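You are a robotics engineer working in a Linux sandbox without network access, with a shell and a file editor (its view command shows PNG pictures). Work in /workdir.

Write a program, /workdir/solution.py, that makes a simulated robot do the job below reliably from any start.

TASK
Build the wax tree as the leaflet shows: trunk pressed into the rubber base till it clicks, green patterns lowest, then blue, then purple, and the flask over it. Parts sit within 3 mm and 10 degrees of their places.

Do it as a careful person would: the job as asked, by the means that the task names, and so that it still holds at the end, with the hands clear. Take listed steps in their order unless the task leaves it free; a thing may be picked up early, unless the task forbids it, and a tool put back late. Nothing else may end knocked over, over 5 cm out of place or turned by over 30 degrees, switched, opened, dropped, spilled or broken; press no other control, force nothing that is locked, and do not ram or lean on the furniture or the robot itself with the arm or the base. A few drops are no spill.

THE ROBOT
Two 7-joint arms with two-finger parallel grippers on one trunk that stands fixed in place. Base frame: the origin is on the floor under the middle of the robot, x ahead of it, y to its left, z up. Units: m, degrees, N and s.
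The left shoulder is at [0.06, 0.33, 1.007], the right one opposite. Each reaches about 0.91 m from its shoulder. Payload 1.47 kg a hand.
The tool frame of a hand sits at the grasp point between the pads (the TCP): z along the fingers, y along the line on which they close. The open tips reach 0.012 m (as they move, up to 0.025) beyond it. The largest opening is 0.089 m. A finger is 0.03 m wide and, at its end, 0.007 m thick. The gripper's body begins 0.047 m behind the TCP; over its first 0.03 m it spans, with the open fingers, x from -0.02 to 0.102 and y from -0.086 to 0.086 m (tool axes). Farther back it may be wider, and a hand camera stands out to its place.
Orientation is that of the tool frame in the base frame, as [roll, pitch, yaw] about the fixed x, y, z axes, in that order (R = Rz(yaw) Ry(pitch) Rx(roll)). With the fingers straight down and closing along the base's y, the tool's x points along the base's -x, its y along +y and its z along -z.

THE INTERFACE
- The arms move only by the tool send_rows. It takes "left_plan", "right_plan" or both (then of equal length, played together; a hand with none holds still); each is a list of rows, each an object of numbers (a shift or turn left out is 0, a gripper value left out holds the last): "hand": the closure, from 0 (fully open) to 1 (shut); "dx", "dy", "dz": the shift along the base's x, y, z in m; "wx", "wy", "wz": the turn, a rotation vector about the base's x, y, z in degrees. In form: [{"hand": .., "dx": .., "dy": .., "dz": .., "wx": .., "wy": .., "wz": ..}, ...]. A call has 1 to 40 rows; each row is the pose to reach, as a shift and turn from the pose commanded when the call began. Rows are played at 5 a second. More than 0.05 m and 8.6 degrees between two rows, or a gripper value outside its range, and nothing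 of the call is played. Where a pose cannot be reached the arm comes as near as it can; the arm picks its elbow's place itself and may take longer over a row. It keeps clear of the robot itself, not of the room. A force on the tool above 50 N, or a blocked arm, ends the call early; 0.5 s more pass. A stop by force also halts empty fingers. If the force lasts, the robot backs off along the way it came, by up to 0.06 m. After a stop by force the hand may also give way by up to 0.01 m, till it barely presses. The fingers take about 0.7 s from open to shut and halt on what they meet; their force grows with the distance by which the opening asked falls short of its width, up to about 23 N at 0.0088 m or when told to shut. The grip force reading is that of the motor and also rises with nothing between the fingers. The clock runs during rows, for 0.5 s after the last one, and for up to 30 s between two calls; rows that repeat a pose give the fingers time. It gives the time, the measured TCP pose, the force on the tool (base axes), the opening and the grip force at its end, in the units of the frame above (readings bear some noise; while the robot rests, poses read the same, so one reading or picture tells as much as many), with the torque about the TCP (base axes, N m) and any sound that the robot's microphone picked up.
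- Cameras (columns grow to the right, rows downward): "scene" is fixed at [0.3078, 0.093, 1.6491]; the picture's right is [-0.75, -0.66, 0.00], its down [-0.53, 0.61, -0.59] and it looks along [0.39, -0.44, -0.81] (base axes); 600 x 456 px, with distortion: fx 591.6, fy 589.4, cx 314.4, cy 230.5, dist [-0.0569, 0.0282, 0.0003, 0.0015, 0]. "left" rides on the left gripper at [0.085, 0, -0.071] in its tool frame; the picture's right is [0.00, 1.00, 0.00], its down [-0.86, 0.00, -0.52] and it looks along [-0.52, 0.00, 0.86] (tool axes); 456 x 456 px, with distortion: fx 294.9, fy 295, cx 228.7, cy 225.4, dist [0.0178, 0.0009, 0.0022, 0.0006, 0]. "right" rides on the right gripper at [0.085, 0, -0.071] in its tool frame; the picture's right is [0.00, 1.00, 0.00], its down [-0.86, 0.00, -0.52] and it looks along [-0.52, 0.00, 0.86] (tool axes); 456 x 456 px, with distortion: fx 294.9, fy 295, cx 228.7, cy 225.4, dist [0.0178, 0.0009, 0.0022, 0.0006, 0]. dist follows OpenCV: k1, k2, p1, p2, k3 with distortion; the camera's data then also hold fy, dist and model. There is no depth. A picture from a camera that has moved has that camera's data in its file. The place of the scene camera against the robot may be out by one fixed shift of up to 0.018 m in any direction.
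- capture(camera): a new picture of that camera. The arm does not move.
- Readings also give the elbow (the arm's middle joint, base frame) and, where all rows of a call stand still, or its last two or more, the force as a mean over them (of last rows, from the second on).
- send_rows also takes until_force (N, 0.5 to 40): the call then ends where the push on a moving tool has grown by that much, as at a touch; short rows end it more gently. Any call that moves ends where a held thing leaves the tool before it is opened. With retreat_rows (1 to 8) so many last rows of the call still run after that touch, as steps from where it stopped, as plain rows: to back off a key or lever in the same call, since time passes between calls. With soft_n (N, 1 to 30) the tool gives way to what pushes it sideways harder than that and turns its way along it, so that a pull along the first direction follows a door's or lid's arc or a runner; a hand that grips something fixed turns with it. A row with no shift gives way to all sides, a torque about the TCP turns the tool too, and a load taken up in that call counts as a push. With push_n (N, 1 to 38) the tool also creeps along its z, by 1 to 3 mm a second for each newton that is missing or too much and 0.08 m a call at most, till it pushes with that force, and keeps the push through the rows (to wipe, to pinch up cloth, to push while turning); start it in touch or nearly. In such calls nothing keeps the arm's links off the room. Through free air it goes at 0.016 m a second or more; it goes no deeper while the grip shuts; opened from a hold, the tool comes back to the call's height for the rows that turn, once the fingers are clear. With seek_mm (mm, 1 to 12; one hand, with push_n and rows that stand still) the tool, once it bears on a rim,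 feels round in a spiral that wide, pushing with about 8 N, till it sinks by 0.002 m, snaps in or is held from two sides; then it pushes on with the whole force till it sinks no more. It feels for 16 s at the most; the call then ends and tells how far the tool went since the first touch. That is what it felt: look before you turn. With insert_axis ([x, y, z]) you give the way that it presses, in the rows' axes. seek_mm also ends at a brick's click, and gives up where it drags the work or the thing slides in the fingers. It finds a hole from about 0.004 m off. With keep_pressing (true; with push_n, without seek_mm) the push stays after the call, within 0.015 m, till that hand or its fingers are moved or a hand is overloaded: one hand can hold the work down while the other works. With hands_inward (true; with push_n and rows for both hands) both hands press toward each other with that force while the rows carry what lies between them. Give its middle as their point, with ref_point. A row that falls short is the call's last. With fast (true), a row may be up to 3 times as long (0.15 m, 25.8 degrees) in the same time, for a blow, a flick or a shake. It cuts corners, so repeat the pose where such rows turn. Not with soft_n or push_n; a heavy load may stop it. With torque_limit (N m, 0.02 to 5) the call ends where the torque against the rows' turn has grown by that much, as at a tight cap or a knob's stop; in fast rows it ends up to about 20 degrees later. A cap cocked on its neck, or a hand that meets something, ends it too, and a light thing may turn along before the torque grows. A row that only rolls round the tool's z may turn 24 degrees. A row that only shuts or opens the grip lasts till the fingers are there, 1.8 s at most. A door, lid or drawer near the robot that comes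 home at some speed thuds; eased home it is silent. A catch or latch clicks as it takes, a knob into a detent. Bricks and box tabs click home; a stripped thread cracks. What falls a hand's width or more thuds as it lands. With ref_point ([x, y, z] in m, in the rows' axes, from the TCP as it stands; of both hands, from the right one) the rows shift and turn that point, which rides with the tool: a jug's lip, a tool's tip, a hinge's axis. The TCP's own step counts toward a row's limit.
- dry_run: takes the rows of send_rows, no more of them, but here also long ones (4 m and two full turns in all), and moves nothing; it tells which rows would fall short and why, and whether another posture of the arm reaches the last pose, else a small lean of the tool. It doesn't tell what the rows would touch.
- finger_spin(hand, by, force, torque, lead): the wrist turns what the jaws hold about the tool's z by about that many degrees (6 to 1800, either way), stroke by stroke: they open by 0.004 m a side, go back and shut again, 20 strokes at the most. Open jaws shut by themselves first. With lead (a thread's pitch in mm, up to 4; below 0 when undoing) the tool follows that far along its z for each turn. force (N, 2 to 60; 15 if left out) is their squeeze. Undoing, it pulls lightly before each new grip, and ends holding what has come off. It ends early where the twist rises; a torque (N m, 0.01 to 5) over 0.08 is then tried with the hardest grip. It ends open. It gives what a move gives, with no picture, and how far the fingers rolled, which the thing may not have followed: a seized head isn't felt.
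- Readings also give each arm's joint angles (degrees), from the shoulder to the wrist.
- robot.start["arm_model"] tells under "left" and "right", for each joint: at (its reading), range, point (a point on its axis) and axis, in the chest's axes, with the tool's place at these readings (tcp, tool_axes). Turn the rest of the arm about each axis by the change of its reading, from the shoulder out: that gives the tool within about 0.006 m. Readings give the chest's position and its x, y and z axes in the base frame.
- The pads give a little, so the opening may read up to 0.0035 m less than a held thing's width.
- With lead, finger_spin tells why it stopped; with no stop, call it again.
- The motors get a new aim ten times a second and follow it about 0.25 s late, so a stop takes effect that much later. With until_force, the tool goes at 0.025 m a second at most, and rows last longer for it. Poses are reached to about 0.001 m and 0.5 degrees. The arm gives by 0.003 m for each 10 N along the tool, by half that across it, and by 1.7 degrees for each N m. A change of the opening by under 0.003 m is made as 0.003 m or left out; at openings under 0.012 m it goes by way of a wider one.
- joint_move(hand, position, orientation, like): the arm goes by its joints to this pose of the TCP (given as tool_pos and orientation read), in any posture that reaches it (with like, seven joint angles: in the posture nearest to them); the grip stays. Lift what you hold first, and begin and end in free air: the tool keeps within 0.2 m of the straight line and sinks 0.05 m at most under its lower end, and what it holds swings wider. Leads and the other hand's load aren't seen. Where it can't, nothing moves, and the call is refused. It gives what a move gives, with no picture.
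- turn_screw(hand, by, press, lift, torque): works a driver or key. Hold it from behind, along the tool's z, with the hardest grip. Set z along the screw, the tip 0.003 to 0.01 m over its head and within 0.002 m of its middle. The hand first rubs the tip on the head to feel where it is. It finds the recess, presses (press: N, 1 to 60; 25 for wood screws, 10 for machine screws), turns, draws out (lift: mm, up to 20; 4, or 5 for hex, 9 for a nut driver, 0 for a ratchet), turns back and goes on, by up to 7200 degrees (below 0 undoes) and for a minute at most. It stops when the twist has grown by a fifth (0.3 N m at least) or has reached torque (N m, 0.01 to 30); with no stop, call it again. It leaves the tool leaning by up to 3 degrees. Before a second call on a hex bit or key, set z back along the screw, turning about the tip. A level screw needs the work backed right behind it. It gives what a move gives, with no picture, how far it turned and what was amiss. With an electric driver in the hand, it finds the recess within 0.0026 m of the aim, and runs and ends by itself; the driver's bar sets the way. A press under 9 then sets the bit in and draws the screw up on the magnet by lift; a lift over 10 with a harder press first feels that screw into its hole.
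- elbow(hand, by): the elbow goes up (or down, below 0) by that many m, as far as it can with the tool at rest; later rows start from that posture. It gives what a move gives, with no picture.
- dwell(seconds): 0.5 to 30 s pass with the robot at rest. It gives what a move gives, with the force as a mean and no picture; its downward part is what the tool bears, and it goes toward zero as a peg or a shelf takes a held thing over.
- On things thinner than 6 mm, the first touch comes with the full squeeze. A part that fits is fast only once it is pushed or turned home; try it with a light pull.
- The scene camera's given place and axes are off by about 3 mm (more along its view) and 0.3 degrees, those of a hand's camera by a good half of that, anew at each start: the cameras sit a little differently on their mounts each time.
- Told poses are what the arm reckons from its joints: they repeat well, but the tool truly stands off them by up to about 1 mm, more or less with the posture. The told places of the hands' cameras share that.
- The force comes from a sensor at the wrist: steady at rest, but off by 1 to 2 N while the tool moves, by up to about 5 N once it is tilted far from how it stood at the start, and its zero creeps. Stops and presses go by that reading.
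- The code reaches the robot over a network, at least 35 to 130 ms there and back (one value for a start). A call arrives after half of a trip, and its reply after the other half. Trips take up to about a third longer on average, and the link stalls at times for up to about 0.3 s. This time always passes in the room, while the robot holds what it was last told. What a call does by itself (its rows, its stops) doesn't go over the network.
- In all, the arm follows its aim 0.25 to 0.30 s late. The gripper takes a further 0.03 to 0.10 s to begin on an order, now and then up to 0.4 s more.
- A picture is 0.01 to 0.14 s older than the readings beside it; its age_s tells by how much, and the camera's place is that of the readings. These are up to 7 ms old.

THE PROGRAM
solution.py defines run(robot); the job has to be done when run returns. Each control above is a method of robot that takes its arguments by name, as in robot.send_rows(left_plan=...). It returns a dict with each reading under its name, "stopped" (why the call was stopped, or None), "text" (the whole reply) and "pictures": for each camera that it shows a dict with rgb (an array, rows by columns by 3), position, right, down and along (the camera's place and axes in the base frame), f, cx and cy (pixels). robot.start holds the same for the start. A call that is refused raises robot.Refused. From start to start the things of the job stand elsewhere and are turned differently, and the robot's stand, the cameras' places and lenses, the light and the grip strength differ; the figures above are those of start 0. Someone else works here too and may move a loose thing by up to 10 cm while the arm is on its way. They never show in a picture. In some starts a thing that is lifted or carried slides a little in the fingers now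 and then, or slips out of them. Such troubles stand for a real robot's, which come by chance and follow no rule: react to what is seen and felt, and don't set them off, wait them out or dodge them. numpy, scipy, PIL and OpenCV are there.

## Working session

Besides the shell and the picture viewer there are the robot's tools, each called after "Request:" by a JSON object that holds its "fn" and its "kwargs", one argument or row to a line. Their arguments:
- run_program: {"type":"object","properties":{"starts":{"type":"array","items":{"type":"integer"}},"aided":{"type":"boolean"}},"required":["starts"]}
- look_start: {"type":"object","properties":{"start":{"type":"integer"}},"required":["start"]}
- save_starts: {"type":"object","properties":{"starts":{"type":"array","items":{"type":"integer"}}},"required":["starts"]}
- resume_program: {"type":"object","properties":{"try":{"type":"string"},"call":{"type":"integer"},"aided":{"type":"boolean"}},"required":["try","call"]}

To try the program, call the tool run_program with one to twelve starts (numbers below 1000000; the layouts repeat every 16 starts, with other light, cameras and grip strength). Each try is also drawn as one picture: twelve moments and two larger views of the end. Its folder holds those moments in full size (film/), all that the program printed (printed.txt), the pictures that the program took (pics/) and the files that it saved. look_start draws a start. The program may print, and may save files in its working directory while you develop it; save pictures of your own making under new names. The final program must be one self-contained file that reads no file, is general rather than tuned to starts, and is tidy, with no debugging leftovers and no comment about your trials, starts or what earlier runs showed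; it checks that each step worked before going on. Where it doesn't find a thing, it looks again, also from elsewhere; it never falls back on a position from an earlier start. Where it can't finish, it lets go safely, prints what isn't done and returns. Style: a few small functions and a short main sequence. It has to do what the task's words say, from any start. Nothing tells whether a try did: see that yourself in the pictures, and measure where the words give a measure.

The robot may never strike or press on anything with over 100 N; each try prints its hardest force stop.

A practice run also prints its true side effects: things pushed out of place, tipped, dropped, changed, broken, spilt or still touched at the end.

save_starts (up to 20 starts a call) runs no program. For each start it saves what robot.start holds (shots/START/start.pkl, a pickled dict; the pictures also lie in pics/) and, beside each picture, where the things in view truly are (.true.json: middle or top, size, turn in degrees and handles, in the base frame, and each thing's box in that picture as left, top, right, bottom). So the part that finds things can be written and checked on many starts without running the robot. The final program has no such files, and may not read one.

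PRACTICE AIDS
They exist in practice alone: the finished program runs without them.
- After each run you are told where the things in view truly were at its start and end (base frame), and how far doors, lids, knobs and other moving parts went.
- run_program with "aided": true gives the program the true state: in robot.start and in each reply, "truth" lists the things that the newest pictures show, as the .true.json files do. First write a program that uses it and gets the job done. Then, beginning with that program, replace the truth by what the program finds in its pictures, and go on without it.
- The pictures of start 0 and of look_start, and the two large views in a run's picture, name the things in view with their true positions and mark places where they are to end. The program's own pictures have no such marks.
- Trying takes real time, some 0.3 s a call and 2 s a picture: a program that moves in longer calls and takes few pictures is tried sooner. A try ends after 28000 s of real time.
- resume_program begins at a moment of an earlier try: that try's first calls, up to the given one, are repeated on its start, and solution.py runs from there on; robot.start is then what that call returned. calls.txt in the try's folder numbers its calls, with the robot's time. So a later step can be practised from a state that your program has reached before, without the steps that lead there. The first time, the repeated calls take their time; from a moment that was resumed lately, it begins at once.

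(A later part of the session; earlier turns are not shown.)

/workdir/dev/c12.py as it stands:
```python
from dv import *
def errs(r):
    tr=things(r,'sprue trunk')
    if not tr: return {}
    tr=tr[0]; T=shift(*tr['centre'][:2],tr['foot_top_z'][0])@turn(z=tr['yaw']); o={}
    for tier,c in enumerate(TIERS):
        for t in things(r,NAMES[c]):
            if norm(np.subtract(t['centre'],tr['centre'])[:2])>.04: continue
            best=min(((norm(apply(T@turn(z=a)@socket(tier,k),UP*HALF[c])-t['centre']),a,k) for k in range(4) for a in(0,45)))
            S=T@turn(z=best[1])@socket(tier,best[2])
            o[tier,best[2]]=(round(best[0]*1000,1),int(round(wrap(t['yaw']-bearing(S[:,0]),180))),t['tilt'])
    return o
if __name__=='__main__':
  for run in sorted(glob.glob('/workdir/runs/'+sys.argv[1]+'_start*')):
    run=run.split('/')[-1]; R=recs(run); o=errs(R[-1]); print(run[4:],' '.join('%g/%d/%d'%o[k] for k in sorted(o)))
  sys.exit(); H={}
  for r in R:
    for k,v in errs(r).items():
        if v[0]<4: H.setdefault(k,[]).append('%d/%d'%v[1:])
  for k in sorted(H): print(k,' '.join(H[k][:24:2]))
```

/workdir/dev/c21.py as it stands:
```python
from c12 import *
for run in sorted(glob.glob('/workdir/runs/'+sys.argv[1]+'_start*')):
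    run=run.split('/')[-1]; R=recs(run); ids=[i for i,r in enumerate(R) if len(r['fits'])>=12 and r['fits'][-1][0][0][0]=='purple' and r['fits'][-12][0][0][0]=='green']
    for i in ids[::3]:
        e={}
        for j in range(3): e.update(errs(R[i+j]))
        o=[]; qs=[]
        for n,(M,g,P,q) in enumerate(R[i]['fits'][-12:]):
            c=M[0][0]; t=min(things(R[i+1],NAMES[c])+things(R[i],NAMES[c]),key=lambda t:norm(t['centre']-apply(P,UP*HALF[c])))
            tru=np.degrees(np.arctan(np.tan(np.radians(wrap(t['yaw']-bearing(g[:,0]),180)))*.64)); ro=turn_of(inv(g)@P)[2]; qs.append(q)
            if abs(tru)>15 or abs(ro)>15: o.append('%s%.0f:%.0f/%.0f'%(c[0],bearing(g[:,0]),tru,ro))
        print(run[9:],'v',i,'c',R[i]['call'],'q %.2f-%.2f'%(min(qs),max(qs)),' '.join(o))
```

```bash
cd /workdir/dev; sed -n 346,700p p2.py
```

```text
        slid = joint is SOCKET and norm(place(part.in_hand - grasp)) > 0.005
        blocked = slid or arm.move(tool_for(joint.depth + 0.004, nudge), 0.005, until_force=joint.force + 1)
        if not blocked and push(arm, tool_for(-0.005, nudge), joint.force, joint.home + 0.005):
            return True
        arm.move(tool_for(joint.standoff, nudge), 0.008)
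        if slid:
            return False
    raise Setback(f"the {part.name} won't go in")


def side_grip(height, approach, pose):
    """A grip on a fallen part at a height along its axis."""
    side, lean, offset = approach
    foot = bearing(-pose[:, 2]) if tilt(pose) < 150 else wrap(bearing(pose[:, 0]), 180, 180)
    return tool_at(apply(pose, UP * height), foot + side, lean) @ shift(offset, 0, -0.021)


def drag_clear(arm, part, obstacles):
    """Slides a hemmed-in part into the open under the lightly pressed tips of the shut fingers."""
    middle = apply(part.pose, UP * part.mark.height)
    walls = (obstacles - middle)[obstacles[:, 2] > middle[2] - 0.005, :2]
    way = max(lathe((30, 0)), key=lambda way: sum(norm(walls - way[:2] / n, axis=1).min() * n for n in (1, 2, 4)))
    tips = middle + way / 8 + UP * 0.008
    tools = [tool_at(tips, yaw, lean) @ shift(np.sign(lean) * 0.015, 0, -0.025)
             for lean in (0, 20, -20) for yaw in sorted(range(-135, 136, 15), key=abs)]
    tool = arm.choose(tools, lambda tool: [tool, shift(*way) @ tool], 0, obstacles)
    arm.fly(tool)
    arm.grip(0)
    arm.lower(shift(z=0.008) @ tool)
    arm.move(shift(z=-0.011) @ tool, 0.0005, until_force=1.5)
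    arm.move(shift(*way - UP * MM) @ arm.aim, 0.002, until_force=6)
    arm.rise()


def lay_out(arm, part, spot, next_grip, obstacles):
    """Lays the held part on a spot of the table, turned so that there is room for the next grip."""
    def poses_for(yaw):
        tools = [shift(*spot) @ turn(z=yaw + off) @ tool_at((*-middle[:2], 0.024), 0, lean) for off in (0, -20, 20)]
        return tools[:1] + [next_grip(tool @ part.in_hand) for tool in tools[1:]]

    lean = min(range(-32, 63, 2), key=lambda lean: abs(tilt(tool_at(spot, 0, lean) @ part.in_hand) - 86))
    middle = apply(tool_at(UP, 0, lean) @ part.in_hand, UP * part.mark.height)
    set_down(arm, poses_for(arm.choose(sorted(range(-150, 151, 15), key=abs), poses_for, 0.04, obstacles))[0])


def stand_up(arm, tree, part, joint, host, seats, best, gently=False):
    """Stands a fallen part in one of the host's seats or, if the `best` approach is barred, lays it out for that."""
    def placing(seat):
        return seat @ shift(z=0.005) @ inv(part.in_hand)

    body, grip_for = solids_of(part.model, part.pose), partial(side_grip, joint.pivot)
    overview = arm.survey(0.54, -0.3).hide([*part.hidden, *body])
    spot, clutter = table_top(overview)
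    obstacles = surroundings(tree, part, clutter, *standing_patterns(overview))
    nearby = surroundings(tree, part, clutter, *standing_patterns(part.views.pop(0).hide(body)))
    in_base = norm(apply(inv(tree.pose) @ part.pose, UP * part.mark.height)[:2]) < 0.05
    if not in_base and all(spare_room(grip_for(approach, part.pose), 0.031, nearby) < 0 for approach in APPROACHES):
        drag_clear(arm, part, nearby)
        raise Setback(f"the {part.name} was hemmed in")
    approach = arm.choose([best] + APPROACHES, lambda approach: [grip_for(approach, part.pose)], 0.031, nearby)
    take(arm, part, partial(grip_for, approach), 0.031, UP * 0.05, leeway=0.005 if gently else 0.011, gently=gently)
    seats = [seat for seat in seats if approach == best and abs(placing(seat)[2, 1]) < 0.17 < -placing(seat)[2, 2]]
    if not seats:
        return lay_out(arm, part, spot, partial(grip_for, best), obstacles)
    seats.sort(key=lambda seat: abs(swivel(placing(seat)[:, 0], place(seat))))
    host.pose = arm.choose(seats, lambda seat: [placing(seat)], arm.opening + 0.008, obstacles)
    arm.unwind(tool_at(place(host.pose), 0, 35))
    insert(arm, part, joint, host)
    let_go(arm)


# ---------------------------------------------------------------- the job

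# Each step does one piece of work and tells whether its goal is reached; `wary` is set once something went wrong.

def calibrate(arm, tree, wary):
    """Corrects the camera's mount by where the open fingers show in its picture."""
    view = arm.survey(0.74, -0.45 if wary else -0.3)
    view.clear[:] = 1
    fingers, score = fit([view], FINGERS, arm.tool, [2, 2, 2, 0, 0, 0], (16, 10, 6, 3, 2))
    if score < 0.7:
        raise Setback("the fingers can't be made out")
    arm.mount = inv(fingers) @ arm.tool @ arm.mount
    return True


def top_grip(pose, period=90, yaw=0):
    return tool_at(apply(pose, UP * (TRUNK_HEIGHT + 0.012)), wrap(bearing(pose[:, 0]), period, yaw))


def peg_seats(arm, tree):
    """The four ways in which the trunk fits the base's square hole; none if the hole is covered."""
    close = tool_at(place(tree.pose) + UP * 0.088, 0)
    arm.fly(close)
    arm.lower(close)
    view = arm.look()
    tree.track(view)
    guesses = [tree.pose @ turn(z=yaw) for yaw in (0, 30, 60)]
    pose, score = best_fit([view], PEG_HOLE, guesses, [0.5, 0.5, 0, 0, 0, 90], reaches=(3, 3, 2, 2, 2))
    return [pose @ turn(z=90 * k) for k in range(4) if score > 0.7]


def press_home(arm):
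    for _ in range(25):
        if "snap" in arm.heard or arm.force[2] > 40:
            break
        arm.move(shift(z=-0.0015) @ arm.aim)
    clicked = "snap" in arm.heard
    arm.move(at_height(arm.aim, arm.tool[2, 3] - TABLE))
    let_go(arm)
    if not clicked:
        raise Setback("the trunk didn't click")


def set_trunk(arm, tree, wary):
    trunk = Part("trunk", TRUNK, HOLDER_FLOOR, Mark("red", 0.058, 4, 28, -0.6, 0.79), [5, 5, 2, 2, 2, 8])
    tree.find(arm)
    (trunk.examine if wary else trunk.find)(arm)
    entered = tilt(trunk.pose) < 20 and norm(place(trunk.pose) - place(tree.pose)) < 0.012
    seats = [] if entered else peg_seats(arm, tree)
    base = Part("base", BASE + PEG_HOLE, PEG_FLOOR, tree.mark, [5, 5, 3, 0, 0, 1])
    if tilt(trunk.pose) > 20:
        return stand_up(arm, tree, trunk, PEG, base, seats, (0, 62, 0.005))
    if not entered and not seats:
        raise Setback("the base's hole can't be made out")
    take(arm, trunk, top_grip, 0.035, lift=not entered)
    if not entered:
        base.pose = max(seats, key=lambda seat: seat[:3, 0] @ trunk.pose[:3, 0])
        insert(arm, trunk, PEG, base)
    pose = at_height(upright(arm.tool @ trunk.in_hand), PEG_FLOOR)
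    press_home(arm)
    tree.pose, tree.model = pose, TRUNK + BASE
    return True


def empty_sockets(arm, tree, tier):
    if tree.pose is None:
        tree.find(arm)
    view = arm.peer(place(tree.pose))
    tree.track(view)
    rings = np.array([apply(tree.pose @ socket(tier, k), lathe((7, 24), (3, 31))) for k in range(4)])
    return list(np.flatnonzero(sample(view.tone(TIERS[tier]), view.project(rings)).mean(1) < 0.2))


def turn_tree(arm, tree, angle, k=0, period=90):
    """Turns the tree by its trunk, gripped across the top tier's socket k, and keeps it within easy reach."""
    take(arm, tree, lambda pose: top_grip(pose @ turn(z=45 + 90 * k), period, -angle / 2), 0.025, lift=0.13)
    spot = SHOULDER + (place(arm.aim) - SHOULDER) * min(1, 0.655 / stretch(place(arm.aim)))
    arm.move(tool_at((*spot[:2], arm.aim[2, 3]), bearing(arm.aim[:, 0]) + angle))
    arm.move(shift(z=-0.008) @ arm.aim, MM, until_force=3)
    tree.pose = upright(arm.tool @ tree.in_hand)
    let_go(arm)


def present_socket(arm, tree, tier, empty):
    """Chooses an empty socket, and turns the tree if the hand can't get at it.

    Top-tier patterns crowd the trunk's grip, so the last turn comes after the first of them and serves the rest.
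    """
    yaws = {k: swivel(-(tree.pose @ socket(tier, k))[:, 2], place(tree.pose)) for k in empty}
    first = min(empty, key=lambda k: ((k - 1) % 4 in empty, abs(wrap(yaws[k] + 70))))
    if tier < 2:
        handy = [k for k in empty if -85 < yaws[k] < 30]
        if handy:
            return handy[0]
        turn_tree(arm, tree, wrap(-68 - yaws[first]))
    elif len(empty) == 4:
        return max((k for k in empty if abs(yaws[k]) < 91), key=lambda k: abs(yaws[k]))
    elif len(empty) == 3 and abs(yaws[first] + 90) > 6:
        turn_tree(arm, tree, wrap(-90 - yaws[first]), first - 1, 180)
    return first


def take_pattern(arm, tree, pattern):
    """Takes a standing pattern by its faces, which turns it square to the fingers."""
    def grip_for(pose, side, lean):
        yaw = wrap(bearing(pose[:, 0]), 180, side)
        return tool_at(apply(pose, UP * RING_HEIGHT), yaw, lean) @ shift(-0.003, 0, -0.021)

    pattern.pose, pattern.views = upright(pattern.pose), []
    if abs(pattern.pose[2, 3] - TABLE - BLOCK_FLOOR) < 0.0035:
        pattern.pose = at_height(pattern.pose, BLOCK_FLOOR)
    pattern.model, pattern.slack = PLANTED[pattern.mark.tone], [5, 5, 0, 1, 1, 10]
    side = wrap(bearing(pattern.pose[:, 0]), 180, 70)
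    grips = list(product((side, wrap(side + 180)), (-10, 0, -20)))
    side, lean = arm.choose(grips, lambda grip: [grip_for(pattern.pose, *grip)], 0.06, surroundings(tree, pattern))
    take(arm, pattern, lambda pose: grip_for(pose, side, lean), 0.025)
    middle = apply(pattern.in_hand, UP * RING_HEIGHT) * [1, 0, 1]
    pattern.in_hand = shift(*middle) @ turn(y=180 - lean) @ shift(z=-RING_HEIGHT)
    pattern.model, pattern.pose = PATTERN[pattern.mark.tone], arm.taken_at @ pattern.in_hand


def replant(arm, tree, pattern, hole, emptied):
    """Stands a fallen pattern in one of the block's holes that were emptied and still show as empty."""
    seats = []
    if emptied:
        view = arm.peer(emptied[-1], 0.16).hide(solids_of(pattern.model, pattern.pose), 0)
        for spot in view.spots("black", BLOCK_FLOOR + STEM_DEPTH, 0, 5) + UP * BLOCK_FLOOR:
            pose, score = fit([view], STEM_HOLE, shift(*spot), hole.slack, (4, 3, 2))
            if score > 0.85 and norm(emptied - spot, axis=1).min() < 0.03:
                seats += [pose @ turn(z=yaw) for yaw in range(0, 360, 10)]
    best = (180, max(77 - tilt(pattern.pose), -32), 0)
    stand_up(arm, tree, pattern, BLOCK, hole, seats, best, gently=abs(pattern.pose[2, 1]) > 0.6)


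def add_pattern(tier, emptied, arm, tree, wary):
    empty, colour = empty_sockets(arm, tree, tier), TIERS[tier]
    if not empty:
        return True
    seat = socket(tier, present_socket(arm, tree, tier, empty))
    pattern = Part(f"{colour} pattern", (PATTERN if wary else PLANTED)[colour], BLOCK_FLOOR,
                   Mark(colour, RING_HEIGHT, 2, 17, -0.2, 0.79), [2, 2, 2, 5, 5, 5], crown(tree, tier, empty))
    hole = Part("hole", STEM_HOLE, BLOCK_FLOOR, pattern.mark, [3, 3, 0, 0, 0, 0])
    (pattern.examine if wary else pattern.find)(arm)
    if tilt(pattern.pose) > 25:
        return replant(arm, tree, pattern, hole, emptied)
    take_pattern(arm, tree, pattern)
    hole.pose = at_height(upright(pattern.pose), BLOCK_FLOOR)
    emptied.append(place(hole.pose))
    if not insert(arm, pattern, SOCKET, tree, seat):
        insert(arm, pattern, BLOCK, hole)
    let_go(arm, -arm.aim[:3, 2])


def rolled_patterns(arm, tree):
    """The seats of the patterns that have rolled about their stems, and which way each went."""
    views = [arm.peer(place(tree.pose)[:2] + aside) for aside in ((0, 0.1), (-0.1, 0), (0, -0.1))]
    tree.pose, _ = fit(views, tree.model, upright(tree.pose), tree.slack)
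    for tier, k in product(range(3), range(4)):
        seat = tree.pose @ socket(tier, k) @ turn(y=4)
        guesses = [seat @ turn(z=roll) for roll in (0, 45, -45)]
        pose, score = best_fit(views, PLANTED[TIERS[tier]], guesses, [1, 1, 1, 2, 2, 15], reaches=(4, 3, 2))
        if score < 0.15:
            raise Setback(f"a {TIERS[tier]} pattern is missing from the tree")
        roll = turn_of(inv(seat) @ pose)[2]
        if abs(roll) > 20:
            yield seat, np.sign(roll)


def stroke(arm, tree, seat, way):
    """Turns a rolled pattern back by stroking down its outer edge with one pad."""
    middle, others = upright(seat @ shift(z=RING_HEIGHT)), np.vstack(crown(tree, 2, ()))
    tools = [middle @ tool_at((0.0065 - 0.0002 * lean, -0.012 * way, -0.009), 90 - 90 * side, -side * lean)
             @ shift(0.015 * side, 0, -0.024) for lean in (30, 20, 12, 6, 0) for side in (-1, 1)]
    tool = arm.choose(tools, lambda tool: [tool], 0.03, others[norm(others - place(middle), axis=1) > 0.018])
    above = shift(*middle[:3, 1] * 0.012 * way + UP * 0.012) @ tool
    arm.fly(above)
    arm.grip(0.03)
    arm.lower(above)
    arm.move(tool, 0.0007, until_force=1.5)
    arm.move(shift(z=-0.012) @ above, 0.002)


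def straighten(arm, tree, wary):
    for _ in range(5):
        rolled = list(rolled_patterns(arm, tree))
        if not rolled:
            return True
        for seat, way in rolled:
            with suppress(Setback):
                stroke(arm, tree, seat, way)
    print("Not done: a pattern may still sit rolled about its stem.")
    return True


def rim_grip(pose):
    return pose @ tool_at((0, 0.049, FLASK_HEIGHT - 0.017), 0, 40) @ shift(z=-0.014)


def set_flask(arm, tree, wary):
    if tree.pose is None:
        tree.find(arm)
    tree.pose, tree.slack = at_height(tree.pose, PEG_FLOOR), [3, 3, 0, 0, 0, 0]
    flask = Part("flask", FLASK_RIM, 0, Mark("steel", FLASK_HEIGHT, 45, 54, -0.6, 0.95), [5, 5, 2, 0, 0, 0],
                 solids_of(BASE, tree.pose))
    flask.find(arm)
    flask.pose = shift(*place(flask.pose)) @ turn(z=bearing(place(flask.pose) - SHOULDER) - 10)
    take(arm, flask, rim_grip, 0.04, UP * 0.06, 0.4)
    flask.model = FLASK
    # The inner finger comes down between two patterns of the top tier.
    yaw = bearing(tree.pose[:, 0])
    seat = turn(z=wrap(yaw, 90, -35) - yaw) @ shift(*FLASK_SAG, BASE_FLOOR - PEG_FLOOR)
    insert(arm, flask, SKIRT, tree, seat)
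    let_go(arm)
    pose, score = fit([arm.peer(place(tree.pose), 0.22)], FLASK_RIM, tree.pose @ seat, [5, 5, 5, 0, 0, 0])
    if score < 0.7 or norm(place(pose) - place(tree.pose @ seat)) > 0.005:
        raise Setback("the flask doesn't sit in the base")
    return True


def persist(step, arm, tree):
    """Repeats a step till its goal is reached; after a setback, what the hand holds goes back where it came from."""
    setbacks = 0
    for _ in range(50):
        try:
            if step(arm, tree, setbacks > 0):
                return True
        except (Setback, arm.robot.Refused) as setback:
            print(f"Setback: {setback}")
            with suppress(Setback):
                if arm.taken_at is not None and arm.opening > SHUT:
                    set_down(arm, arm.taken_at)
            with suppress(Setback):
                arm.taken_at = None
                arm.rise()
            setbacks += 1
            if setbacks == 20:
                break
    return False


def run(robot):
    aside = np.subtract((0.36, 0.36, 1.1), robot.start["left_tool_pos"])
    robot.send_rows(left_plan=rows_for(aside, np.zeros(3), 0.04))
    arm, emptied = Arm(robot), []
    tree = Part("base", BASE, PEG_FLOOR, Mark("black", 0.008, 53, 63, -0.4, 0.85), [4, 4, 2, 0.4, 0.4, 6])
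    steps = [("calibrating the camera", calibrate), ("pressing in the trunk", set_trunk),
             *[(f"setting the {colour} patterns", partial(add_pattern, tier, emptied))
               for tier, colour in enumerate(TIERS)],
             ("straightening the patterns", straighten), ("putting the flask over the tree", set_flask)]
    for done, (_, step) in enumerate(steps):
        if not persist(step, arm, tree):
            print("Not done:", ", ".join(name for name, _ in steps[done:]))
            return
    print("The wax tree is built.")
```

Request:
{"fn": "run_program", "kwargs": {
  "starts": [36,37,38,39,40,43],
  "aided": true
}}

```text
start 36: the program ran to its end; ended at 1491 s after 800 calls; force stops 0; side effects: none; picture: runs/020_start36/film.png
truly, at the start (base frame, m): rubber sprue base middle [0.688, -0.374, 0.752], turned -56.0 degrees; wax band pattern middle [0.6, -0.072, 0.763], turned -102.0 degrees; wax band pattern middle [0.592, -0.114, 0.763], turned -102.0 degrees; wax band pattern middle [0.583, -0.155, 0.763], turned -102.0 degrees; wax band pattern middle [0.575, -0.196, 0.763], turned -102.0 degrees; wax signet pattern middle [0.645, -0.082, 0.764], turned -102.0 degrees; wax signet pattern middle [0.637, -0.123, 0.764], turned -102.0 degrees; wax signet pattern middle [0.628, -0.164, 0.764], turned -102.0 degrees; wax signet pattern middle [0.62, -0.205, 0.764], turned -102.0 degrees; wax bezel pattern middle [0.69, -0.091, 0.766], turned -102.0 degrees; wax bezel pattern middle [0.682, -0.132, 0.766], turned -102.0 degrees; wax bezel pattern middle [0.673, -0.173, 0.766], turned -102.0 degrees; wax bezel pattern middle [0.665, -0.214, 0.766], turned -102.0 degrees; casting flask middle [0.68, -0.67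, 0.805], turned -67.0 degrees; wax sprue trunk middle [0.599, -0.549, 0.801], turned -93.0 degrees; trunk holder middle [0.599, -0.549, 0.75], turned -93.0 degrees
truly, at the end (base frame, m): rubber sprue base middle [0.7, -0.377, 0.752], turned 130.0 degrees; wax band pattern middle [0.678, -0.376, 0.791], turned 126.0 degrees; wax band pattern middle [0.721, -0.379, 0.791], turned -17.0 degrees; wax band pattern middle [0.699, -0.399, 0.791], turned -84.0 degrees; wax band pattern middle [0.701, -0.356, 0.791], turned 97.0 degrees; wax signet pattern middle [0.683, -0.391, 0.819], turned -155.0 degrees; wax signet pattern middle [0.686, -0.36, 0.819], turned -167.0 degrees; wax signet pattern middle [0.714, -0.394, 0.819], turned -61.0 degrees; wax signet pattern middle [0.717, -0.363, 0.819], turned 50.0 degrees; wax bezel pattern middle [0.676, -0.376, 0.846], turned 60.0 degrees; wax bezel pattern middle [0.698, -0.4, 0.846], turned -30.0 degrees; wax bezel pattern middle [0.713, -0.411, 0.752], turned -36.0 degrees; wax bezel pattern middle [0.702, -0.354, 0.847], turned 143.0 degrees; casting flask middle [0.68, -0.67, 0.805], turned -67.0 degrees; wax sprue trunk middle [0.7, -0.377, 0.806], turned 130.0 degrees; trunk holder middle [0.599, -0.549, 0.75], turned -93.0 degrees
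c800 Not done: straightening the patterns, putting the flask over the tree
c800 pics 179 setbacks 21 real s 1762

start 37: the program ran to its end; ended at 1964 s after 959 calls; force stops 1, the hardest at 50 N; side effects: none; picture: runs/020_start37/film.png
truly, at the start (base frame, m): rubber sprue base middle [0.687, -0.418, 0.752], turned -83.0 degrees; wax band pattern middle [0.607, -0.126, 0.763], turned -56.0 degrees; wax band pattern middle [0.63, -0.161, 0.763], turned -56.0 degrees; wax band pattern middle [0.654, -0.196, 0.763], turned -56.0 degrees; wax band pattern middle [0.677, -0.231, 0.763], turned -56.0 degrees; wax signet pattern middle [0.645, -0.101, 0.764], turned -56.0 degrees; wax signet pattern middle [0.669, -0.136, 0.764], turned -56.0 degrees; wax signet pattern middle [0.692, -0.171, 0.764], turned -56.0 degrees; wax signet pattern middle [0.715, -0.206, 0.764], turned -56.0 degrees; wax bezel pattern middle [0.684, -0.075, 0.766], turned -56.0 degrees; wax bezel pattern middle [0.707, -0.11, 0.766], turned -56.0 degrees; wax bezel pattern middle [0.73, -0.145, 0.766], turned -56.0 degrees; wax bezel pattern middle [0.753, -0.18, 0.766], turned -56.0 degrees; casting flask middle [0.731, -0.643, 0.805], turned -93.0 degrees; wax sprue trunk middle [0.556, -0.479, 0.801], turned -96.0 degrees; trunk holder middle [0.556, -0.479, 0.75], turned -96.0 degrees
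truly, at the end (base frame, m): rubber sprue base middle [0.696, -0.413, 0.752], turned 132.0 degrees; wax band pattern middle [0.695, -0.434, 0.791], turned -82.0 degrees; wax band pattern middle [0.674, -0.413, 0.791], turned -117.0 degrees; wax band pattern middle [0.717, -0.413, 0.791], turned 8.0 degrees; wax band pattern middle [0.697, -0.392, 0.791], turned 98.0 degrees; wax signet pattern middle [0.712, -0.398, 0.819], turned 107.0 degrees; wax signet pattern middle [0.711, -0.429, 0.819], turned -40.0 degrees; wax signet pattern middle [0.68, -0.397, 0.819], turned 83.0 degrees; wax signet pattern middle [0.679, -0.428, 0.819], turned -131.0 degrees; wax bezel pattern middle [0.672, -0.412, 0.846], turned 128.0 degrees; wax bezel pattern middle [0.697, -0.39, 0.846], turned 22.0 degrees; wax bezel pattern middle [0.719, -0.414, 0.847], turned 60.0 degrees; wax bezel pattern middle [0.695, -0.436, 0.846], turned -85.0 degrees; casting flask middle [0.696, -0.413, 0.813], turned -113.0 degrees; wax sprue trunk middle [0.696, -0.413, 0.806], turned 132.0 degrees; trunk holder middle [0.556, -0.479, 0.75], turned -96.0 degrees
c934 Not done: a pattern may still sit rolled about its stem.
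c959 The wax tree is built.
c959 pics 162 setbacks 2 real s 2201

start 38: the program ran to its end; ended at 2026 s after 1076 calls; force stops 0; side effects: tr bezel1 is still touched; pressed on tree table with the arm or base; picture: runs/020_start38/film.png
truly, at the start (base frame, m): rubber sprue base middle [0.665, -0.365, 0.752], turned -122.0 degrees; wax band pattern middle [0.662, -0.084, 0.763], turned -98.0 degrees; wax band pattern middle [0.656, -0.126, 0.763], turned -98.0 degrees; wax band pattern middle [0.65, -0.167, 0.763], turned -98.0 degrees; wax band pattern middle [0.645, -0.209, 0.763], turned -98.0 degrees; wax signet pattern middle [0.708, -0.09, 0.764], turned -98.0 degrees; wax signet pattern middle [0.702, -0.132, 0.764], turned -98.0 degrees; wax signet pattern middle [0.696, -0.174, 0.764], turned -98.0 degrees; wax signet pattern middle [0.69, -0.215, 0.764], turned -98.0 degrees; wax bezel pattern middle [0.753, -0.097, 0.766], turned -98.0 degrees; wax bezel pattern middle [0.747, -0.138, 0.766], turned -98.0 degrees; wax bezel pattern middle [0.741, -0.18, 0.766], turned -98.0 degrees; wax bezel pattern middle [0.736, -0.222, 0.766], turned -98.0 degrees; casting flask middle [0.768, -0.66, 0.805], turned -127.0 degrees; wax sprue trunk middle [0.72, -0.514, 0.801], turned -59.0 degrees; scrap tray middle [0.695, 0.1, 0.754], turned -90.0 degrees
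truly, at the end (base frame, m): rubber sprue base middle [0.669, -0.363, 0.752], turned -142.0 degrees; wax band pattern middle [0.647, -0.361, 0.791], turned 167.0 degrees; wax band pattern middle [0.67, -0.342, 0.791], turned 94.0 degrees; wax band pattern middle [0.667, -0.385, 0.791], turned -145.0 degrees; wax signet pattern middle [0.651, -0.377, 0.819], turned -149.0 degrees; wax signet pattern middle [0.682, -0.381, 0.819], turned 1.0 degrees; wax signet pattern middle [0.686, -0.349, 0.819], turned 51.0 degrees; wax signet pattern middle [0.655, -0.346, 0.819], turned -163.0 degrees; wax bezel pattern middle [0.646, -0.36, 0.847], turned -58.0 degrees; wax bezel pattern middle [0.755, -0.133, 0.815], turned -101.0 degrees; wax bezel pattern middle [0.67, -0.34, 0.846], turned 95.0 degrees; wax bezel pattern middle [0.692, -0.365, 0.847], turned 6.0 degrees; casting flask middle [0.768, -0.66, 0.805], turned -127.0 degrees; wax sprue trunk middle [0.669, -0.363, 0.806], turned -51.0 degrees; pattern block middle [0.699, -0.152, 0.748], turned -98.0 degrees; scrap tray middle [0.695, 0.1, 0.754], turned -90.0 degrees
c1076 EXC TypeError("object of type 'int' has no len()")
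c1076 pics 218 setbacks 9 real s 2189

start 39: the program ran to its end; ended at 325 s after 177 calls; force stops 0; side effects: tr band1 is still touched; tr band2 is still touched; picture: runs/020_start39/film.png
truly, at the start (base frame, m): rubber sprue base middle [0.678, -0.404, 0.752], turned -61.0 degrees; wax band pattern middle [0.626, -0.05, 0.763], turned -111.0 degrees; wax band pattern middle [0.61, -0.089, 0.763], turned -111.0 degrees; wax band pattern middle [0.595, -0.128, 0.763], turned -111.0 degrees; wax band pattern middle [0.579, -0.167, 0.763], turned -111.0 degrees; wax signet pattern middle [0.668, -0.067, 0.764], turned -111.0 degrees; wax signet pattern middle [0.653, -0.106, 0.764], turned -111.0 degrees; wax signet pattern middle [0.638, -0.145, 0.764], turned -111.0 degrees; wax signet pattern middle [0.622, -0.184, 0.764], turned -111.0 degrees; wax bezel pattern middle [0.711, -0.083, 0.766], turned -111.0 degrees; wax bezel pattern middle [0.696, -0.123, 0.766], turned -111.0 degrees; wax bezel pattern middle [0.68, -0.162, 0.766], turned -111.0 degrees; wax bezel pattern middle [0.665, -0.201, 0.766], turned -111.0 degrees; casting flask middle [0.784, -0.6, 0.805], turned -66.0 degrees; wax sprue trunk middle [0.588, -0.575, 0.801], turned -102.0 degrees; trunk holder middle [0.588, -0.575, 0.75], turned -102.0 degrees
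truly, at the end (base frame, m): rubber sprue base middle [0.68, -0.406, 0.752], turned 150.0 degrees; wax band pattern middle [0.674, -0.385, 0.791], turned 108.0 degrees; wax band pattern middle [0.61, -0.088, 0.813], turned -115.0 degrees; wax band pattern middle [0.599, -0.112, 0.813], turned -116.0 degrees; wax band pattern middle [0.701, -0.4, 0.791], turned 6.0 degrees; wax signet pattern middle [0.669, -0.067, 0.764], turned -112.0 degrees; wax signet pattern middle [0.653, -0.106, 0.764], turned -112.0 degrees; wax signet pattern middle [0.638, -0.145, 0.764], turned -112.0 degrees; wax signet pattern middle [0.622, -0.184, 0.764], turned -112.0 degrees; wax bezel pattern middle [0.711, -0.084, 0.766], turned -112.0 degrees; wax bezel pattern middle [0.696, -0.123, 0.766], turned -112.0 degrees; wax bezel pattern middle [0.68, -0.162, 0.766], turned -112.0 degrees; wax bezel pattern middle [0.665, -0.201, 0.766], turned -112.0 degrees; casting flask middle [0.784, -0.6, 0.805], turned -66.0 degrees; wax sprue trunk middle [0.68, -0.406, 0.806], turned 150.0 degrees; pattern block middle [0.645, -0.125, 0.748], turned -112.0 degrees
c177 EXC TypeError("object of type 'int' has no len()")
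c177 pics 37 setbacks 1 real s 498

start 40: the program ran to its end; ended at 1443 s after 698 calls; force stops 0; side effects: none; picture: runs/020_start40/film.png
truly, at the start (base frame, m): rubber sprue base middle [0.727, -0.41, 0.752], turned -94.0 degrees; wax band pattern middle [0.657, -0.122, 0.763], turned -112.0 degrees; wax band pattern middle [0.641, -0.161, 0.763], turned -112.0 degrees; wax band pattern middle [0.625, -0.2, 0.763], turned -112.0 degrees; wax band pattern middle [0.61, -0.239, 0.763], turned -112.0 degrees; wax signet pattern middle [0.699, -0.139, 0.764], turned -112.0 degrees; wax signet pattern middle [0.684, -0.178, 0.764], turned -112.0 degrees; wax signet pattern middle [0.668, -0.217, 0.764], turned -112.0 degrees; wax signet pattern middle [0.653, -0.256, 0.764], turned -112.0 degrees; wax bezel pattern middle [0.742, -0.156, 0.766], turned -112.0 degrees; wax bezel pattern middle [0.726, -0.195, 0.766], turned -112.0 degrees; wax bezel pattern middle [0.711, -0.234, 0.766], turned -112.0 degrees; wax bezel pattern middle [0.695, -0.273, 0.766], turned -112.0 degrees; casting flask middle [0.737, -0.623, 0.805], turned -70.0 degrees; wax sprue trunk middle [0.599, -0.467, 0.801], turned -77.0 degrees; trunk holder middle [0.599, -0.467, 0.75], turned -77.0 degrees
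truly, at the end (base frame, m): rubber sprue base middle [0.707, -0.417, 0.752], turned 141.0 degrees; wax band pattern middle [0.685, -0.42, 0.791], turned 136.0 degrees; wax band pattern middle [0.704, -0.396, 0.791], turned 103.0 degrees; wax band pattern middle [0.709, -0.439, 0.791], turned -74.0 degrees; wax band pattern middle [0.728, -0.415, 0.791], turned 16.0 degrees; wax signet pattern middle [0.692, -0.434, 0.819], turned 134.0 degrees; wax signet pattern middle [0.689, -0.403, 0.819], turned 91.0 degrees; wax signet pattern middle [0.721, -0.4, 0.819], turned 60.0 degrees; wax signet pattern middle [0.724, -0.431, 0.819], turned -29.0 degrees; wax bezel pattern middle [0.73, -0.415, 0.847], turned -37.0 degrees; wax bezel pattern middle [0.684, -0.42, 0.846], turned -164.0 degrees; wax bezel pattern middle [0.709, -0.44, 0.846], turned -134.0 degrees; wax bezel pattern middle [0.705, -0.394, 0.847], turned 118.0 degrees; casting flask middle [0.707, -0.417, 0.813], turned -87.0 degrees; wax sprue trunk middle [0.707, -0.417, 0.806], turned 140.0 degrees; trunk holder middle [0.599, -0.467, 0.75], turned -77.0 degrees
c671 Not done: a pattern may still sit rolled about its stem.
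c698 The wax tree is built.
c698 pics 111 setbacks 0 real s 1745

start 43: the program ran to its end; ended at 492 s after 265 calls; force stops 0; side effects: tr band3 is still touched; picture: runs/020_start43/film.png
truly, at the start (base frame, m): rubber sprue base middle [0.704, -0.399, 0.752], turned -58.0 degrees; wax band pattern middle [0.652, -0.033, 0.763], turned -108.0 degrees; wax band pattern middle [0.639, -0.073, 0.763], turned -108.0 degrees; wax band pattern middle [0.626, -0.113, 0.763], turned -108.0 degrees; wax band pattern middle [0.613, -0.153, 0.763], turned -108.0 degrees; wax signet pattern middle [0.696, -0.047, 0.764], turned -108.0 degrees; wax signet pattern middle [0.683, -0.087, 0.764], turned -108.0 degrees; wax signet pattern middle [0.67, -0.127, 0.764], turned -108.0 degrees; wax signet pattern middle [0.657, -0.167, 0.764], turned -108.0 degrees; wax bezel pattern middle [0.74, -0.061, 0.766], turned -108.0 degrees; wax bezel pattern middle [0.727, -0.101, 0.766], turned -108.0 degrees; wax bezel pattern middle [0.714, -0.141, 0.766], turned -108.0 degrees; wax bezel pattern middle [0.701, -0.181, 0.766], turned -108.0 degrees; casting flask middle [0.8, -0.592, 0.805], turned -73.0 degrees; wax sprue trunk middle [0.601, -0.573, 0.801], turned -112.0 degrees; trunk holder middle [0.601, -0.573, 0.75], turned -112.0 degrees
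truly, at the end (base frame, m): rubber sprue base middle [0.708, -0.401, 0.752], turned -30.0 degrees; wax band pattern middle [0.714, -0.421, 0.791], turned -63.0 degrees; wax band pattern middle [0.728, -0.395, 0.791], turned 65.0 degrees; wax band pattern middle [0.687, -0.407, 0.791], turned -154.0 degrees; wax band pattern middle [0.584, -0.302, 0.794], turned 7.0 degrees; wax signet pattern middle [0.695, -0.048, 0.764], turned -108.0 degrees; wax signet pattern middle [0.682, -0.088, 0.764], turned -108.0 degrees; wax signet pattern middle [0.669, -0.128, 0.764], turned -108.0 degrees; wax signet pattern middle [0.657, -0.168, 0.764], turned -108.0 degrees; wax bezel pattern middle [0.739, -0.062, 0.766], turned -108.0 degrees; wax bezel pattern middle [0.726, -0.102, 0.766], turned -108.0 degrees; wax bezel pattern middle [0.713, -0.142, 0.766], turned -108.0 degrees; wax bezel pattern middle [0.701, -0.182, 0.766], turned -108.0 degrees; casting flask middle [0.8, -0.592, 0.805], turned -73.0 degrees; wax sprue trunk middle [0.708, -0.401, 0.806], turned -120.0 degrees; pattern block middle [0.676, -0.108, 0.748], turned -108.0 degrees
c265 EXC TypeError("object of type 'int' has no len()")
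c265 pics 50 setbacks 1 real s 742
```

```bash
cd /workdir; for s in 38 39 43; do echo == $s; grep -n -A0 "EXC Trace" runs/020_start$s/log.txt | cut -c1-1800; done; cd dev; cat l3.py; python c21.py 020 2>&1 | cut -c1-220 | head -60
```

```text
== 38
1251:c1076 EXC Traceback (most recent call last): File "solution.py", line 1057, in run try: _run(_R(robot)) ~~~~^^^^^^^^^^^ File "solution.py", line 965, in run if not persist(step, arm, tree): ~~~~~~~^^^^^^^^^^^^^^^^^ File "solution.py", line 939, in persist if step(arm, tree, setbacks > 0): ~~~~^^^^^^^^^^^^^^^^^^^^^^^^^ File "solution.py", line 859, in add_pattern return replant(arm, tree, pattern, hole, emptied) File "solution.py", line 846, in replant stand_up(arm, tree, pattern, BLOCK, hole, seats, best, gently=abs(pattern.pose[2, 1]) > 0.6) ~~~~~~~~^^^^^^^^^^^^^^^^^^^^^^^^^^^^^^^^^^^^^^^^^^^^^^^^^^^^^^^^^^^^^^^^^^^^^^^^^^^^^^^^^^^^ File "solution.py", line 707, in stand_up return lay_out(arm, part, spot, partial(grip_for, best), obstacles) File "solution.py", line 686, in lay_out set_down(arm, poses_for(arm.choose(sorted(range(-150, 151, 15), key=abs), poses_for, 0.04, obstacles))[0]) ~~~~~~~~~~^^^^^^^^^^^^^^^^^^^^^^^^^^^^^^^^^^^^^^^^^^^^^^^^^^^^^^^^^^^^^^^^^^^ File "solution.py", line 1047, in choose log('CHOOSE', sys._getframe(1).f_code.co_name, 'yaw %.0f lean %.0f open %.0f reach %.0f room %.1f misses %d' % (bearing(t[:, 0]), np.degrees(np.arcsin(t[2, 0])), o * 1000, spare_reach(shift(z=.03) @ t) * 1000, spare_room(t, o, obstacles) * 1000, len(s.misses)), np.round(b[:2]) if len(b) < 4 else '') ~~~^^^ TypeError: object of type 'int' has no len()
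== 39
177:c177 EXC Traceback (most recent call last): File "solution.py", line 1057, in run try: _run(_R(robot)) ~~~~^^^^^^^^^^^ File "solution.py", line 965, in run if not persist(step, arm, tree): ~~~~~~~^^^^^^^^^^^^^^^^^ File "solution.py", line 939, in persist if step(arm, tree, setbacks > 0): ~~~~^^^^^^^^^^^^^^^^^^^^^^^^^ File "solution.py", line 859, in add_pattern return replant(arm, tree, pattern, hole, emptied) File "solution.py", line 846, in replant stand_up(arm, tree, pattern, BLOCK, hole, seats, best, gently=abs(pattern.pose[2, 1]) > 0.6) ~~~~~~~~^^^^^^^^^^^^^^^^^^^^^^^^^^^^^^^^^^^^^^^^^^^^^^^^^^^^^^^^^^^^^^^^^^^^^^^^^^^^^^^^^^^^ File "solution.py", line 707, in stand_up return lay_out(arm, part, spot, partial(grip_for, best), obstacles) File "solution.py", line 686, in lay_out set_down(arm, poses_for(arm.choose(sorted(range(-150, 151, 15), key=abs), poses_for, 0.04, obstacles))[0]) ~~~~~~~~~~^^^^^^^^^^^^^^^^^^^^^^^^^^^^^^^^^^^^^^^^^^^^^^^^^^^^^^^^^^^^^^^^^^^ File "solution.py", line 1047, in choose log('CHOOSE', sys._getframe(1).f_code.co_name, 'yaw %.0f lean %.0f open %.0f reach %.0f room %.1f misses %d' % (bearing(t[:, 0]), np.degrees(np.arcsin(t[2, 0])), o * 1000, spare_reach(shift(z=.03) @ t) * 1000, spare_room(t, o, obstacles) * 1000, len(s.misses)), np.round(b[:2]) if len(b) < 4 else '') ~~~^^^ TypeError: object of type 'int' has no len()
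== 43
241:c265 EXC Traceback (most recent call last): File "solution.py", line 1057, in run try: _run(_R(robot)) ~~~~^^^^^^^^^^^ File "solution.py", line 965, in run if not persist(step, arm, tree): ~~~~~~~^^^^^^^^^^^^^^^^^ File "solution.py", line 939, in persist if step(arm, tree, setbacks > 0): ~~~~^^^^^^^^^^^^^^^^^^^^^^^^^ File "solution.py", line 859, in add_pattern return replant(arm, tree, pattern, hole, emptied) File "solution.py", line 846, in replant stand_up(arm, tree, pattern, BLOCK, hole, seats, best, gently=abs(pattern.pose[2, 1]) > 0.6) ~~~~~~~~^^^^^^^^^^^^^^^^^^^^^^^^^^^^^^^^^^^^^^^^^^^^^^^^^^^^^^^^^^^^^^^^^^^^^^^^^^^^^^^^^^^^ File "solution.py", line 707, in stand_up return lay_out(arm, part, spot, partial(grip_for, best), obstacles) File "solution.py", line 686, in lay_out set_down(arm, poses_for(arm.choose(sorted(range(-150, 151, 15), key=abs), poses_for, 0.04, obstacles))[0]) ~~~~~~~~~~^^^^^^^^^^^^^^^^^^^^^^^^^^^^^^^^^^^^^^^^^^^^^^^^^^^^^^^^^^^^^^^^^^^ File "solution.py", line 1047, in choose log('CHOOSE', sys._getframe(1).f_code.co_name, 'yaw %.0f lean %.0f open %.0f reach %.0f room %.1f misses %d' % (bearing(t[:, 0]), np.degrees(np.arcsin(t[2, 0])), o * 1000, spare_reach(shift(z=.03) @ t) * 1000, spare_room(t, o, obstacles) * 1000, len(s.misses)), np.round(b[:2]) if len(b) < 4 else '') ~~~^^^ TypeError: object of type 'int' has no len()
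import re,glob,sys
for f in sorted(glob.glob(f'/workdir/runs/{sys.argv[1]}*/log.txt')):
    o=[]
    for l in open(f):
        w=l.split()
        if len(w)<2: continue
        if w[1]=='FEEL': o.append('~'+w[2]+('' if w[3]=='True' else '?'))
        elif w[1]=='PUSH': o.append((w[2][0] if w[3]=='base' else 'H')+'%.0f'%float(re.search(r'felt \[(.*?)\]',l)[1].split()[2]))
        elif w[1]=='PRINT' and 'pics' not in l:
            t=re.sub(r'Setback: |the |pattern |green |blue |purple | in the fingers|RIG | on its way| where it was| can be found','',' '.join(w[2:]))[:24]; o.append('[%s %s]'%(w[0][1:],t))
        elif w[1]=='DROP': o.append('\n  DROP'+w[0])
        elif w[1]=='!' and 'snap' not in l: o.append('{%s %s}'%(w[0],' '.join(w[3:])[:25]))
        elif w[1]=='CHOOSE' and w[2] in('lay_out','drag_clear'): o.append(w[2][:3].upper())
    s=' '.join(o); s=re.sub(r'((?:[Hgbpf]-?\d+ ){4})(?:[Hgbpf]-?\d+ ){3,}([Hgbpf]-?\d+)',lambda m:m[1]+'..%d.. '%len(m[0].split())+m[2],s)
    print(f.split('/')[3][9:]+':',s)
36 v 116 c 653 q 0.40-0.94 g175:-37/-41 b-50:52/51 b130:37/39 p-5:51/51 p175:-37/-38
37 v 142 c 782 q 0.35-0.95 g172:55/59 b-53:-37/-39 b127:-37/-37 p172:-37/-38
37 v 145 c 807 q 0.33-0.96 g173:55/58 b-52:23/20 b129:-74/-66 b-142:54/55 p84:46/48 p173:21/22 p-97:22/22
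37 v 148 c 846 q 0.44-0.93 g173:55/57 b38:-48/-51 b128:-83/-76 p-7:-36/-38
37 v 151 c 870 q 0.42-0.94 g176:54/59 b41:-26/-25 b131:-84/-75 b-139:29/31 p-4:-72/-74 p86:-50/-51 p176:-33/-34
37 v 154 c 907 q 0.37-0.94 g177:54/55 b-49:-47/-49 b42:-22/-20 b132:-68/-65 b-139:48/54 p87:44/45 p-94:19/19
40 v 91 c 543 q 0.37-0.93 g176:-44/-43 b-49:-38/-40 p176:39/41
40 v 94 c 564 q 0.43-0.92 g177:-43/-40 b-138:-41/-42 p177:-55/-52 p-93:53/52
40 v 97 c 588 q 0.42-0.96 g177:-38/-35 b-138:-56/-52 p87:36/38 p177:-84/-79 p-93:35/37
40 v 100 c 617 q 0.44-0.94 g179:-37/-41 b43:-36/-37 b133:53/55 p88:-39/-39 p179:-81/-81
40 v 103 c 646 q 0.39-0.93 g-176:-38/-42 b139:-39/-37 b-131:-81/-76 b-41:-31/-33 p-176:-49/-50
```

```bash
cd /workdir/dev; python l3.py 020 | cut -c1-2500
```

```text
36: t2 ~3.5 g1 [87 slide 1.2 3.0 -0] ~1.1 g1 ~2.5 g0 [131 roll -38] ~-14.4 [160 slid] H-3 [205 sits badly] H2 ~2.8 g8 g-0 ~3.6 b1 [312 roll 38] ~2.6 b-0 [365 slide 2.7 -1.6 3] ~6.8 [381 slid] H10 H10 H10 H10 H10 H10 H-0 ~2.6 b1 [428 roll 38] ~2.6 b0 ~2.8 p1 [523 slide 8.4 3.2 4] ~6.3 [540 slid] H11 H11 H11 H12 H12 H12 H2 ~1.4 p1 ~3.3 p1 [615 roll -30] ~4.7 p1 [686 a is missing from tree] [692 a is missing from tree] [698 a is missing from tree] [704 a is missing from tree] [710 a is missing from tree] [716 a is missing from tree] [722 a is missing from tree] [728 a is missing from tree] [734 a is missing from tree] [740 a is missing from tree] [746 a is missing from tree] [752 a is missing from tree] [758 a is missing from tree] [764 a is missing from tree] [770 a is missing from tree] [776 a is missing from tree] [782 a is missing from tree] [788 a is missing from tree] [794 a is missing from tree] [800 a is missing from tree] [800 Not done: straightening ]
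37: t2 ~1.8 g0 [87 slide -2.7 3.9 -5] ~-4.7 [104 slid] [109 sits badly] ~1.5 g1 ~2.1 g0 [184 roll 30] ~1.7 g0 ~1.0 b8 b1 [268 roll -38] ~0.9 b1 [321 slide 5.8 -4.6 -2] ~7.4 [337 slid] H9 H9 H9 H9 ..34.. H5 ~10.7? [446 slid] H7 H7 H7 H8 ..25.. H2 ~3.8 b1 [535 roll -38] ~0.9 b1 ~2.9 p2 [630 slide -3.4 -7.4 3] ~4.9 [655 slid] [660 sits badly] ~1.7 p2 ~1.7 p1 [735 roll -38] ~0.7 p1 {c798 stopped in row 3 (right h} [934 Not done: a may still si] f2 [959 The wax tree is built.]
38: t2 ~1.4 g-0 [73 slide 4.6 6.7 0] ~-1.4 [90 slid] H10 H10 H10 H10 H10 H10 H-1 ~1.4 g1 ~3.0 g0 [180 roll -30] ~1.4 g0 ~1.1 b1 [238 roll 38] ~1.2 b1 [291 slide 0.6 3.8 3] ~-0.3 b0 [308 roll 38] ~0.8 b0 ~2.7 p2 [403 slide -4.4 -4.8 4] ~3.2 [420 slid] H10 H10 H10 H11 H11 H11 [439 sits badly] ~0.7 p8 p1 H12 H12 ..8.. H11 {c533 stopped in row 20 (right } H24 {c534 stopped in row 25 (right } H25 {c535 stopped in row 23 (right } H27 {c540 stopped in row 12 (right } H14 {c541 stopped in row 14 (right } H16 {c542 stopped in row 9 (right h} H18 {c547 stopped in row 17 (right } H16 {c548 stopped in row 10 (right } H17 {c549 stopped in row 9 (right h} H19 [551 hole is no longer] ~5.4 p-0 [590 roll -38] H12 H12 H12 {c639 stopped in row 15 (right } H27 {c640 stopped in row 25 (right } H23 H12 {c646 stopped in row 6 (right h} H21 {c647 stopped in row 8 (right h} H23 {c648 stopped in row 8 (right h} H25 {c652 stopped in row 4 (right h} {c656 stopped in row 4 (right h} {c660 stopped in row 4 (right h} {c664 stopped in row 3 (right h} {c668 stopped in row 2 (right h} {c671 stopped in row 2 (right h} [671 arm was stopped] {c714 stopped in row 19 (right } H25 {c715 stopped in row 24 (right } H27 {c716 stopped in row 21 (right } H30 {c720 stopped in row 4 (right h} {c724 stopped in row 4 (right h} {c728 stopped in row 4 (right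 h} {c732 stopped in row 4 (right h} {c736 stopped in row 3 (right h} {c740 stopped in row 4 (right h} {c744 stopped in row 4 (right h} {c748 stopped in row 4 (right h} {c752 stopped in row 4 (right h} {c756 stopped in row 3 (right h} {c760 stopped in row 3 (right h} {c764 stopped in row 3 (right h} {c768 stopped in row 3 (right h} [769 won't go in] H12 {c813 stopped in row 15 (right } H26 {c814 stopped in row 24 (right } H28 {c819 stopped in row 11 (right } H19 {c820 stopped in row 10 (right } H21 {c821 stopped in row 8 (right h} H24 {c825 stopped in row 4 (right h} {c829 stopped in row 3 (right h} {c833 stopped in row 4 (right h} {c837 stopped in row 4 (right h} {c841 stopped in row 4 (right h} {c845 stopped in row 4 (right h} {c848 stopped in row 2 (right h} [848 arm was stopped] [887 hand can't get down] H12 {c931 stopped in row 16 (right } H26 {c932 stopped in row 24 (right } H27 {c937 stopped in row 13 (right } H18 {c938 stopped in row 9 (right h} H20 {c939 stopped in row 8 (right h} H23 [941 hole is no longer] H12 H12 {c986 stopped in row 16 (right } H24 {c991 stopped in row 13 (right } H18 {c992 stopped in row 9 (right h} H20 {c993 stopped in ro
39: t2 ~2.1 g0 [86 slide -5.5 3.3 -6] ~-8.7 [102 slid] [106 sits badly] ~1.5 g-0 [177 EXC TypeError("object of]
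40: t2 ~2.5 g0 [86 slide -5.6 -0.6 2] ~0.4 g1 ~2.0 g0 [129 roll -38] ~2.3 g9 g1 ~1.8 b0 [202 roll -30] ~2.7 b1 [254 slide 0.2 7.7 -4] ~-5.9 [270 slid] H10 H10 H10 H9 ..8.. H-1 ~2.1 b-0 [318 roll 38] ~2.3 b1 ~0.8 p3 p0 [413 slide 4.1 -5.7 -4] ~7.4 [430 slid] H10 H10 H10 H10 H10 H10 H-0 ~2.0 p2 ~3.9 p2 [505 roll 38] ~1.9 p1 [671 Not done: a may still si] f13 f13 f3 [698 The wax tree is built.]
43: t2 ~3.6 g0 [87 slide 1.9 -3.4 1] ~7.4 [103 slid] H2 {c129 stopped in row 14 (right } [129 a part slipped out of fi] ~3.5 g7 g0 ~3.0 g7 g1 [198 roll 30] [265 EXC TypeError("object of]
```

```bash
cd /workdir/dev; sed -i "s/, np.round(b\[:2\]) if len(b) < 4 else '')/)/" dbg.py; cat c13.py; python c13.py 018 | cut -c1-400; ls /workdir/runs | sed 's/_start.*//' | uniq -c | tr '\n' ' '
```

```text
from c12 import *
for run in sorted(glob.glob('/workdir/runs/'+sys.argv[1]+'_start*')):
    run=run.split('/')[-1]; R=recs(run); last={}
    for i,r in enumerate(R):
        for k,v in errs(r).items():
            if v[0]<5:
                if abs(v[1])>14 and (k not in last or abs(last[k][0][1]-v[1])>5): print(run,k,last.get(k),'->',v,'v',i,'c',r['call'])
                last[k]=(v,i,r['call'])
018_start36 (2, 2) ((np.float64(1.4), 1, 50), 63, 362) -> (np.float64(1.4), -52, 50) v 64 c 371
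018_start42 (0, 2) ((np.float64(2.1), 10, 50), 36, 200) -> (np.float64(1.9), 22, 49) v 37 c 209
018_start43 (0, 2) ((np.float64(1.3), -12, 51), 93, 489) -> (np.float64(2.0), -21, 48) v 94 c 497
018_start43 (1, 3) ((np.float64(2.2), 12, 52), 93, 489) -> (np.float64(1.6), -65, 50) v 94 c 497
018_start44 (0, 3) ((np.float64(0.9), -10, 50), 58, 330) -> (np.float64(1.7), -18, 50) v 59 c 339
018_start46 (1, 0) ((np.float64(1.1), 1, 50), 57, 312) -> (np.float64(1.8), -25, 47) v 58 c 317
018_start46 (1, 3) ((np.float64(1.1), 5, 49), 57, 312) -> (np.float64(1.1), 38, 48) v 58 c 317
018_start46 (1, 3) ((np.float64(1.9), 35, 49), 62, 340) -> (np.float64(1.2), 41, 47) v 63 c 352
018_start46 (1, 3) ((np.float64(1.2), 41, 47), 66, 366) -> (np.float64(1.6), 49, 50) v 67 c 375
018_start47 (1, 2) ((np.float64(1.3), 12, 50), 51, 297) -> (np.float64(1.3), 20, 49) v 52 c 306
      1 002       1 003       1 004       1 005       1 006       1 007       6 008       3 010      12 011       6 012       4 013       1 014       6 015       5 016       4 017      12 018       6 019       6 020 
```

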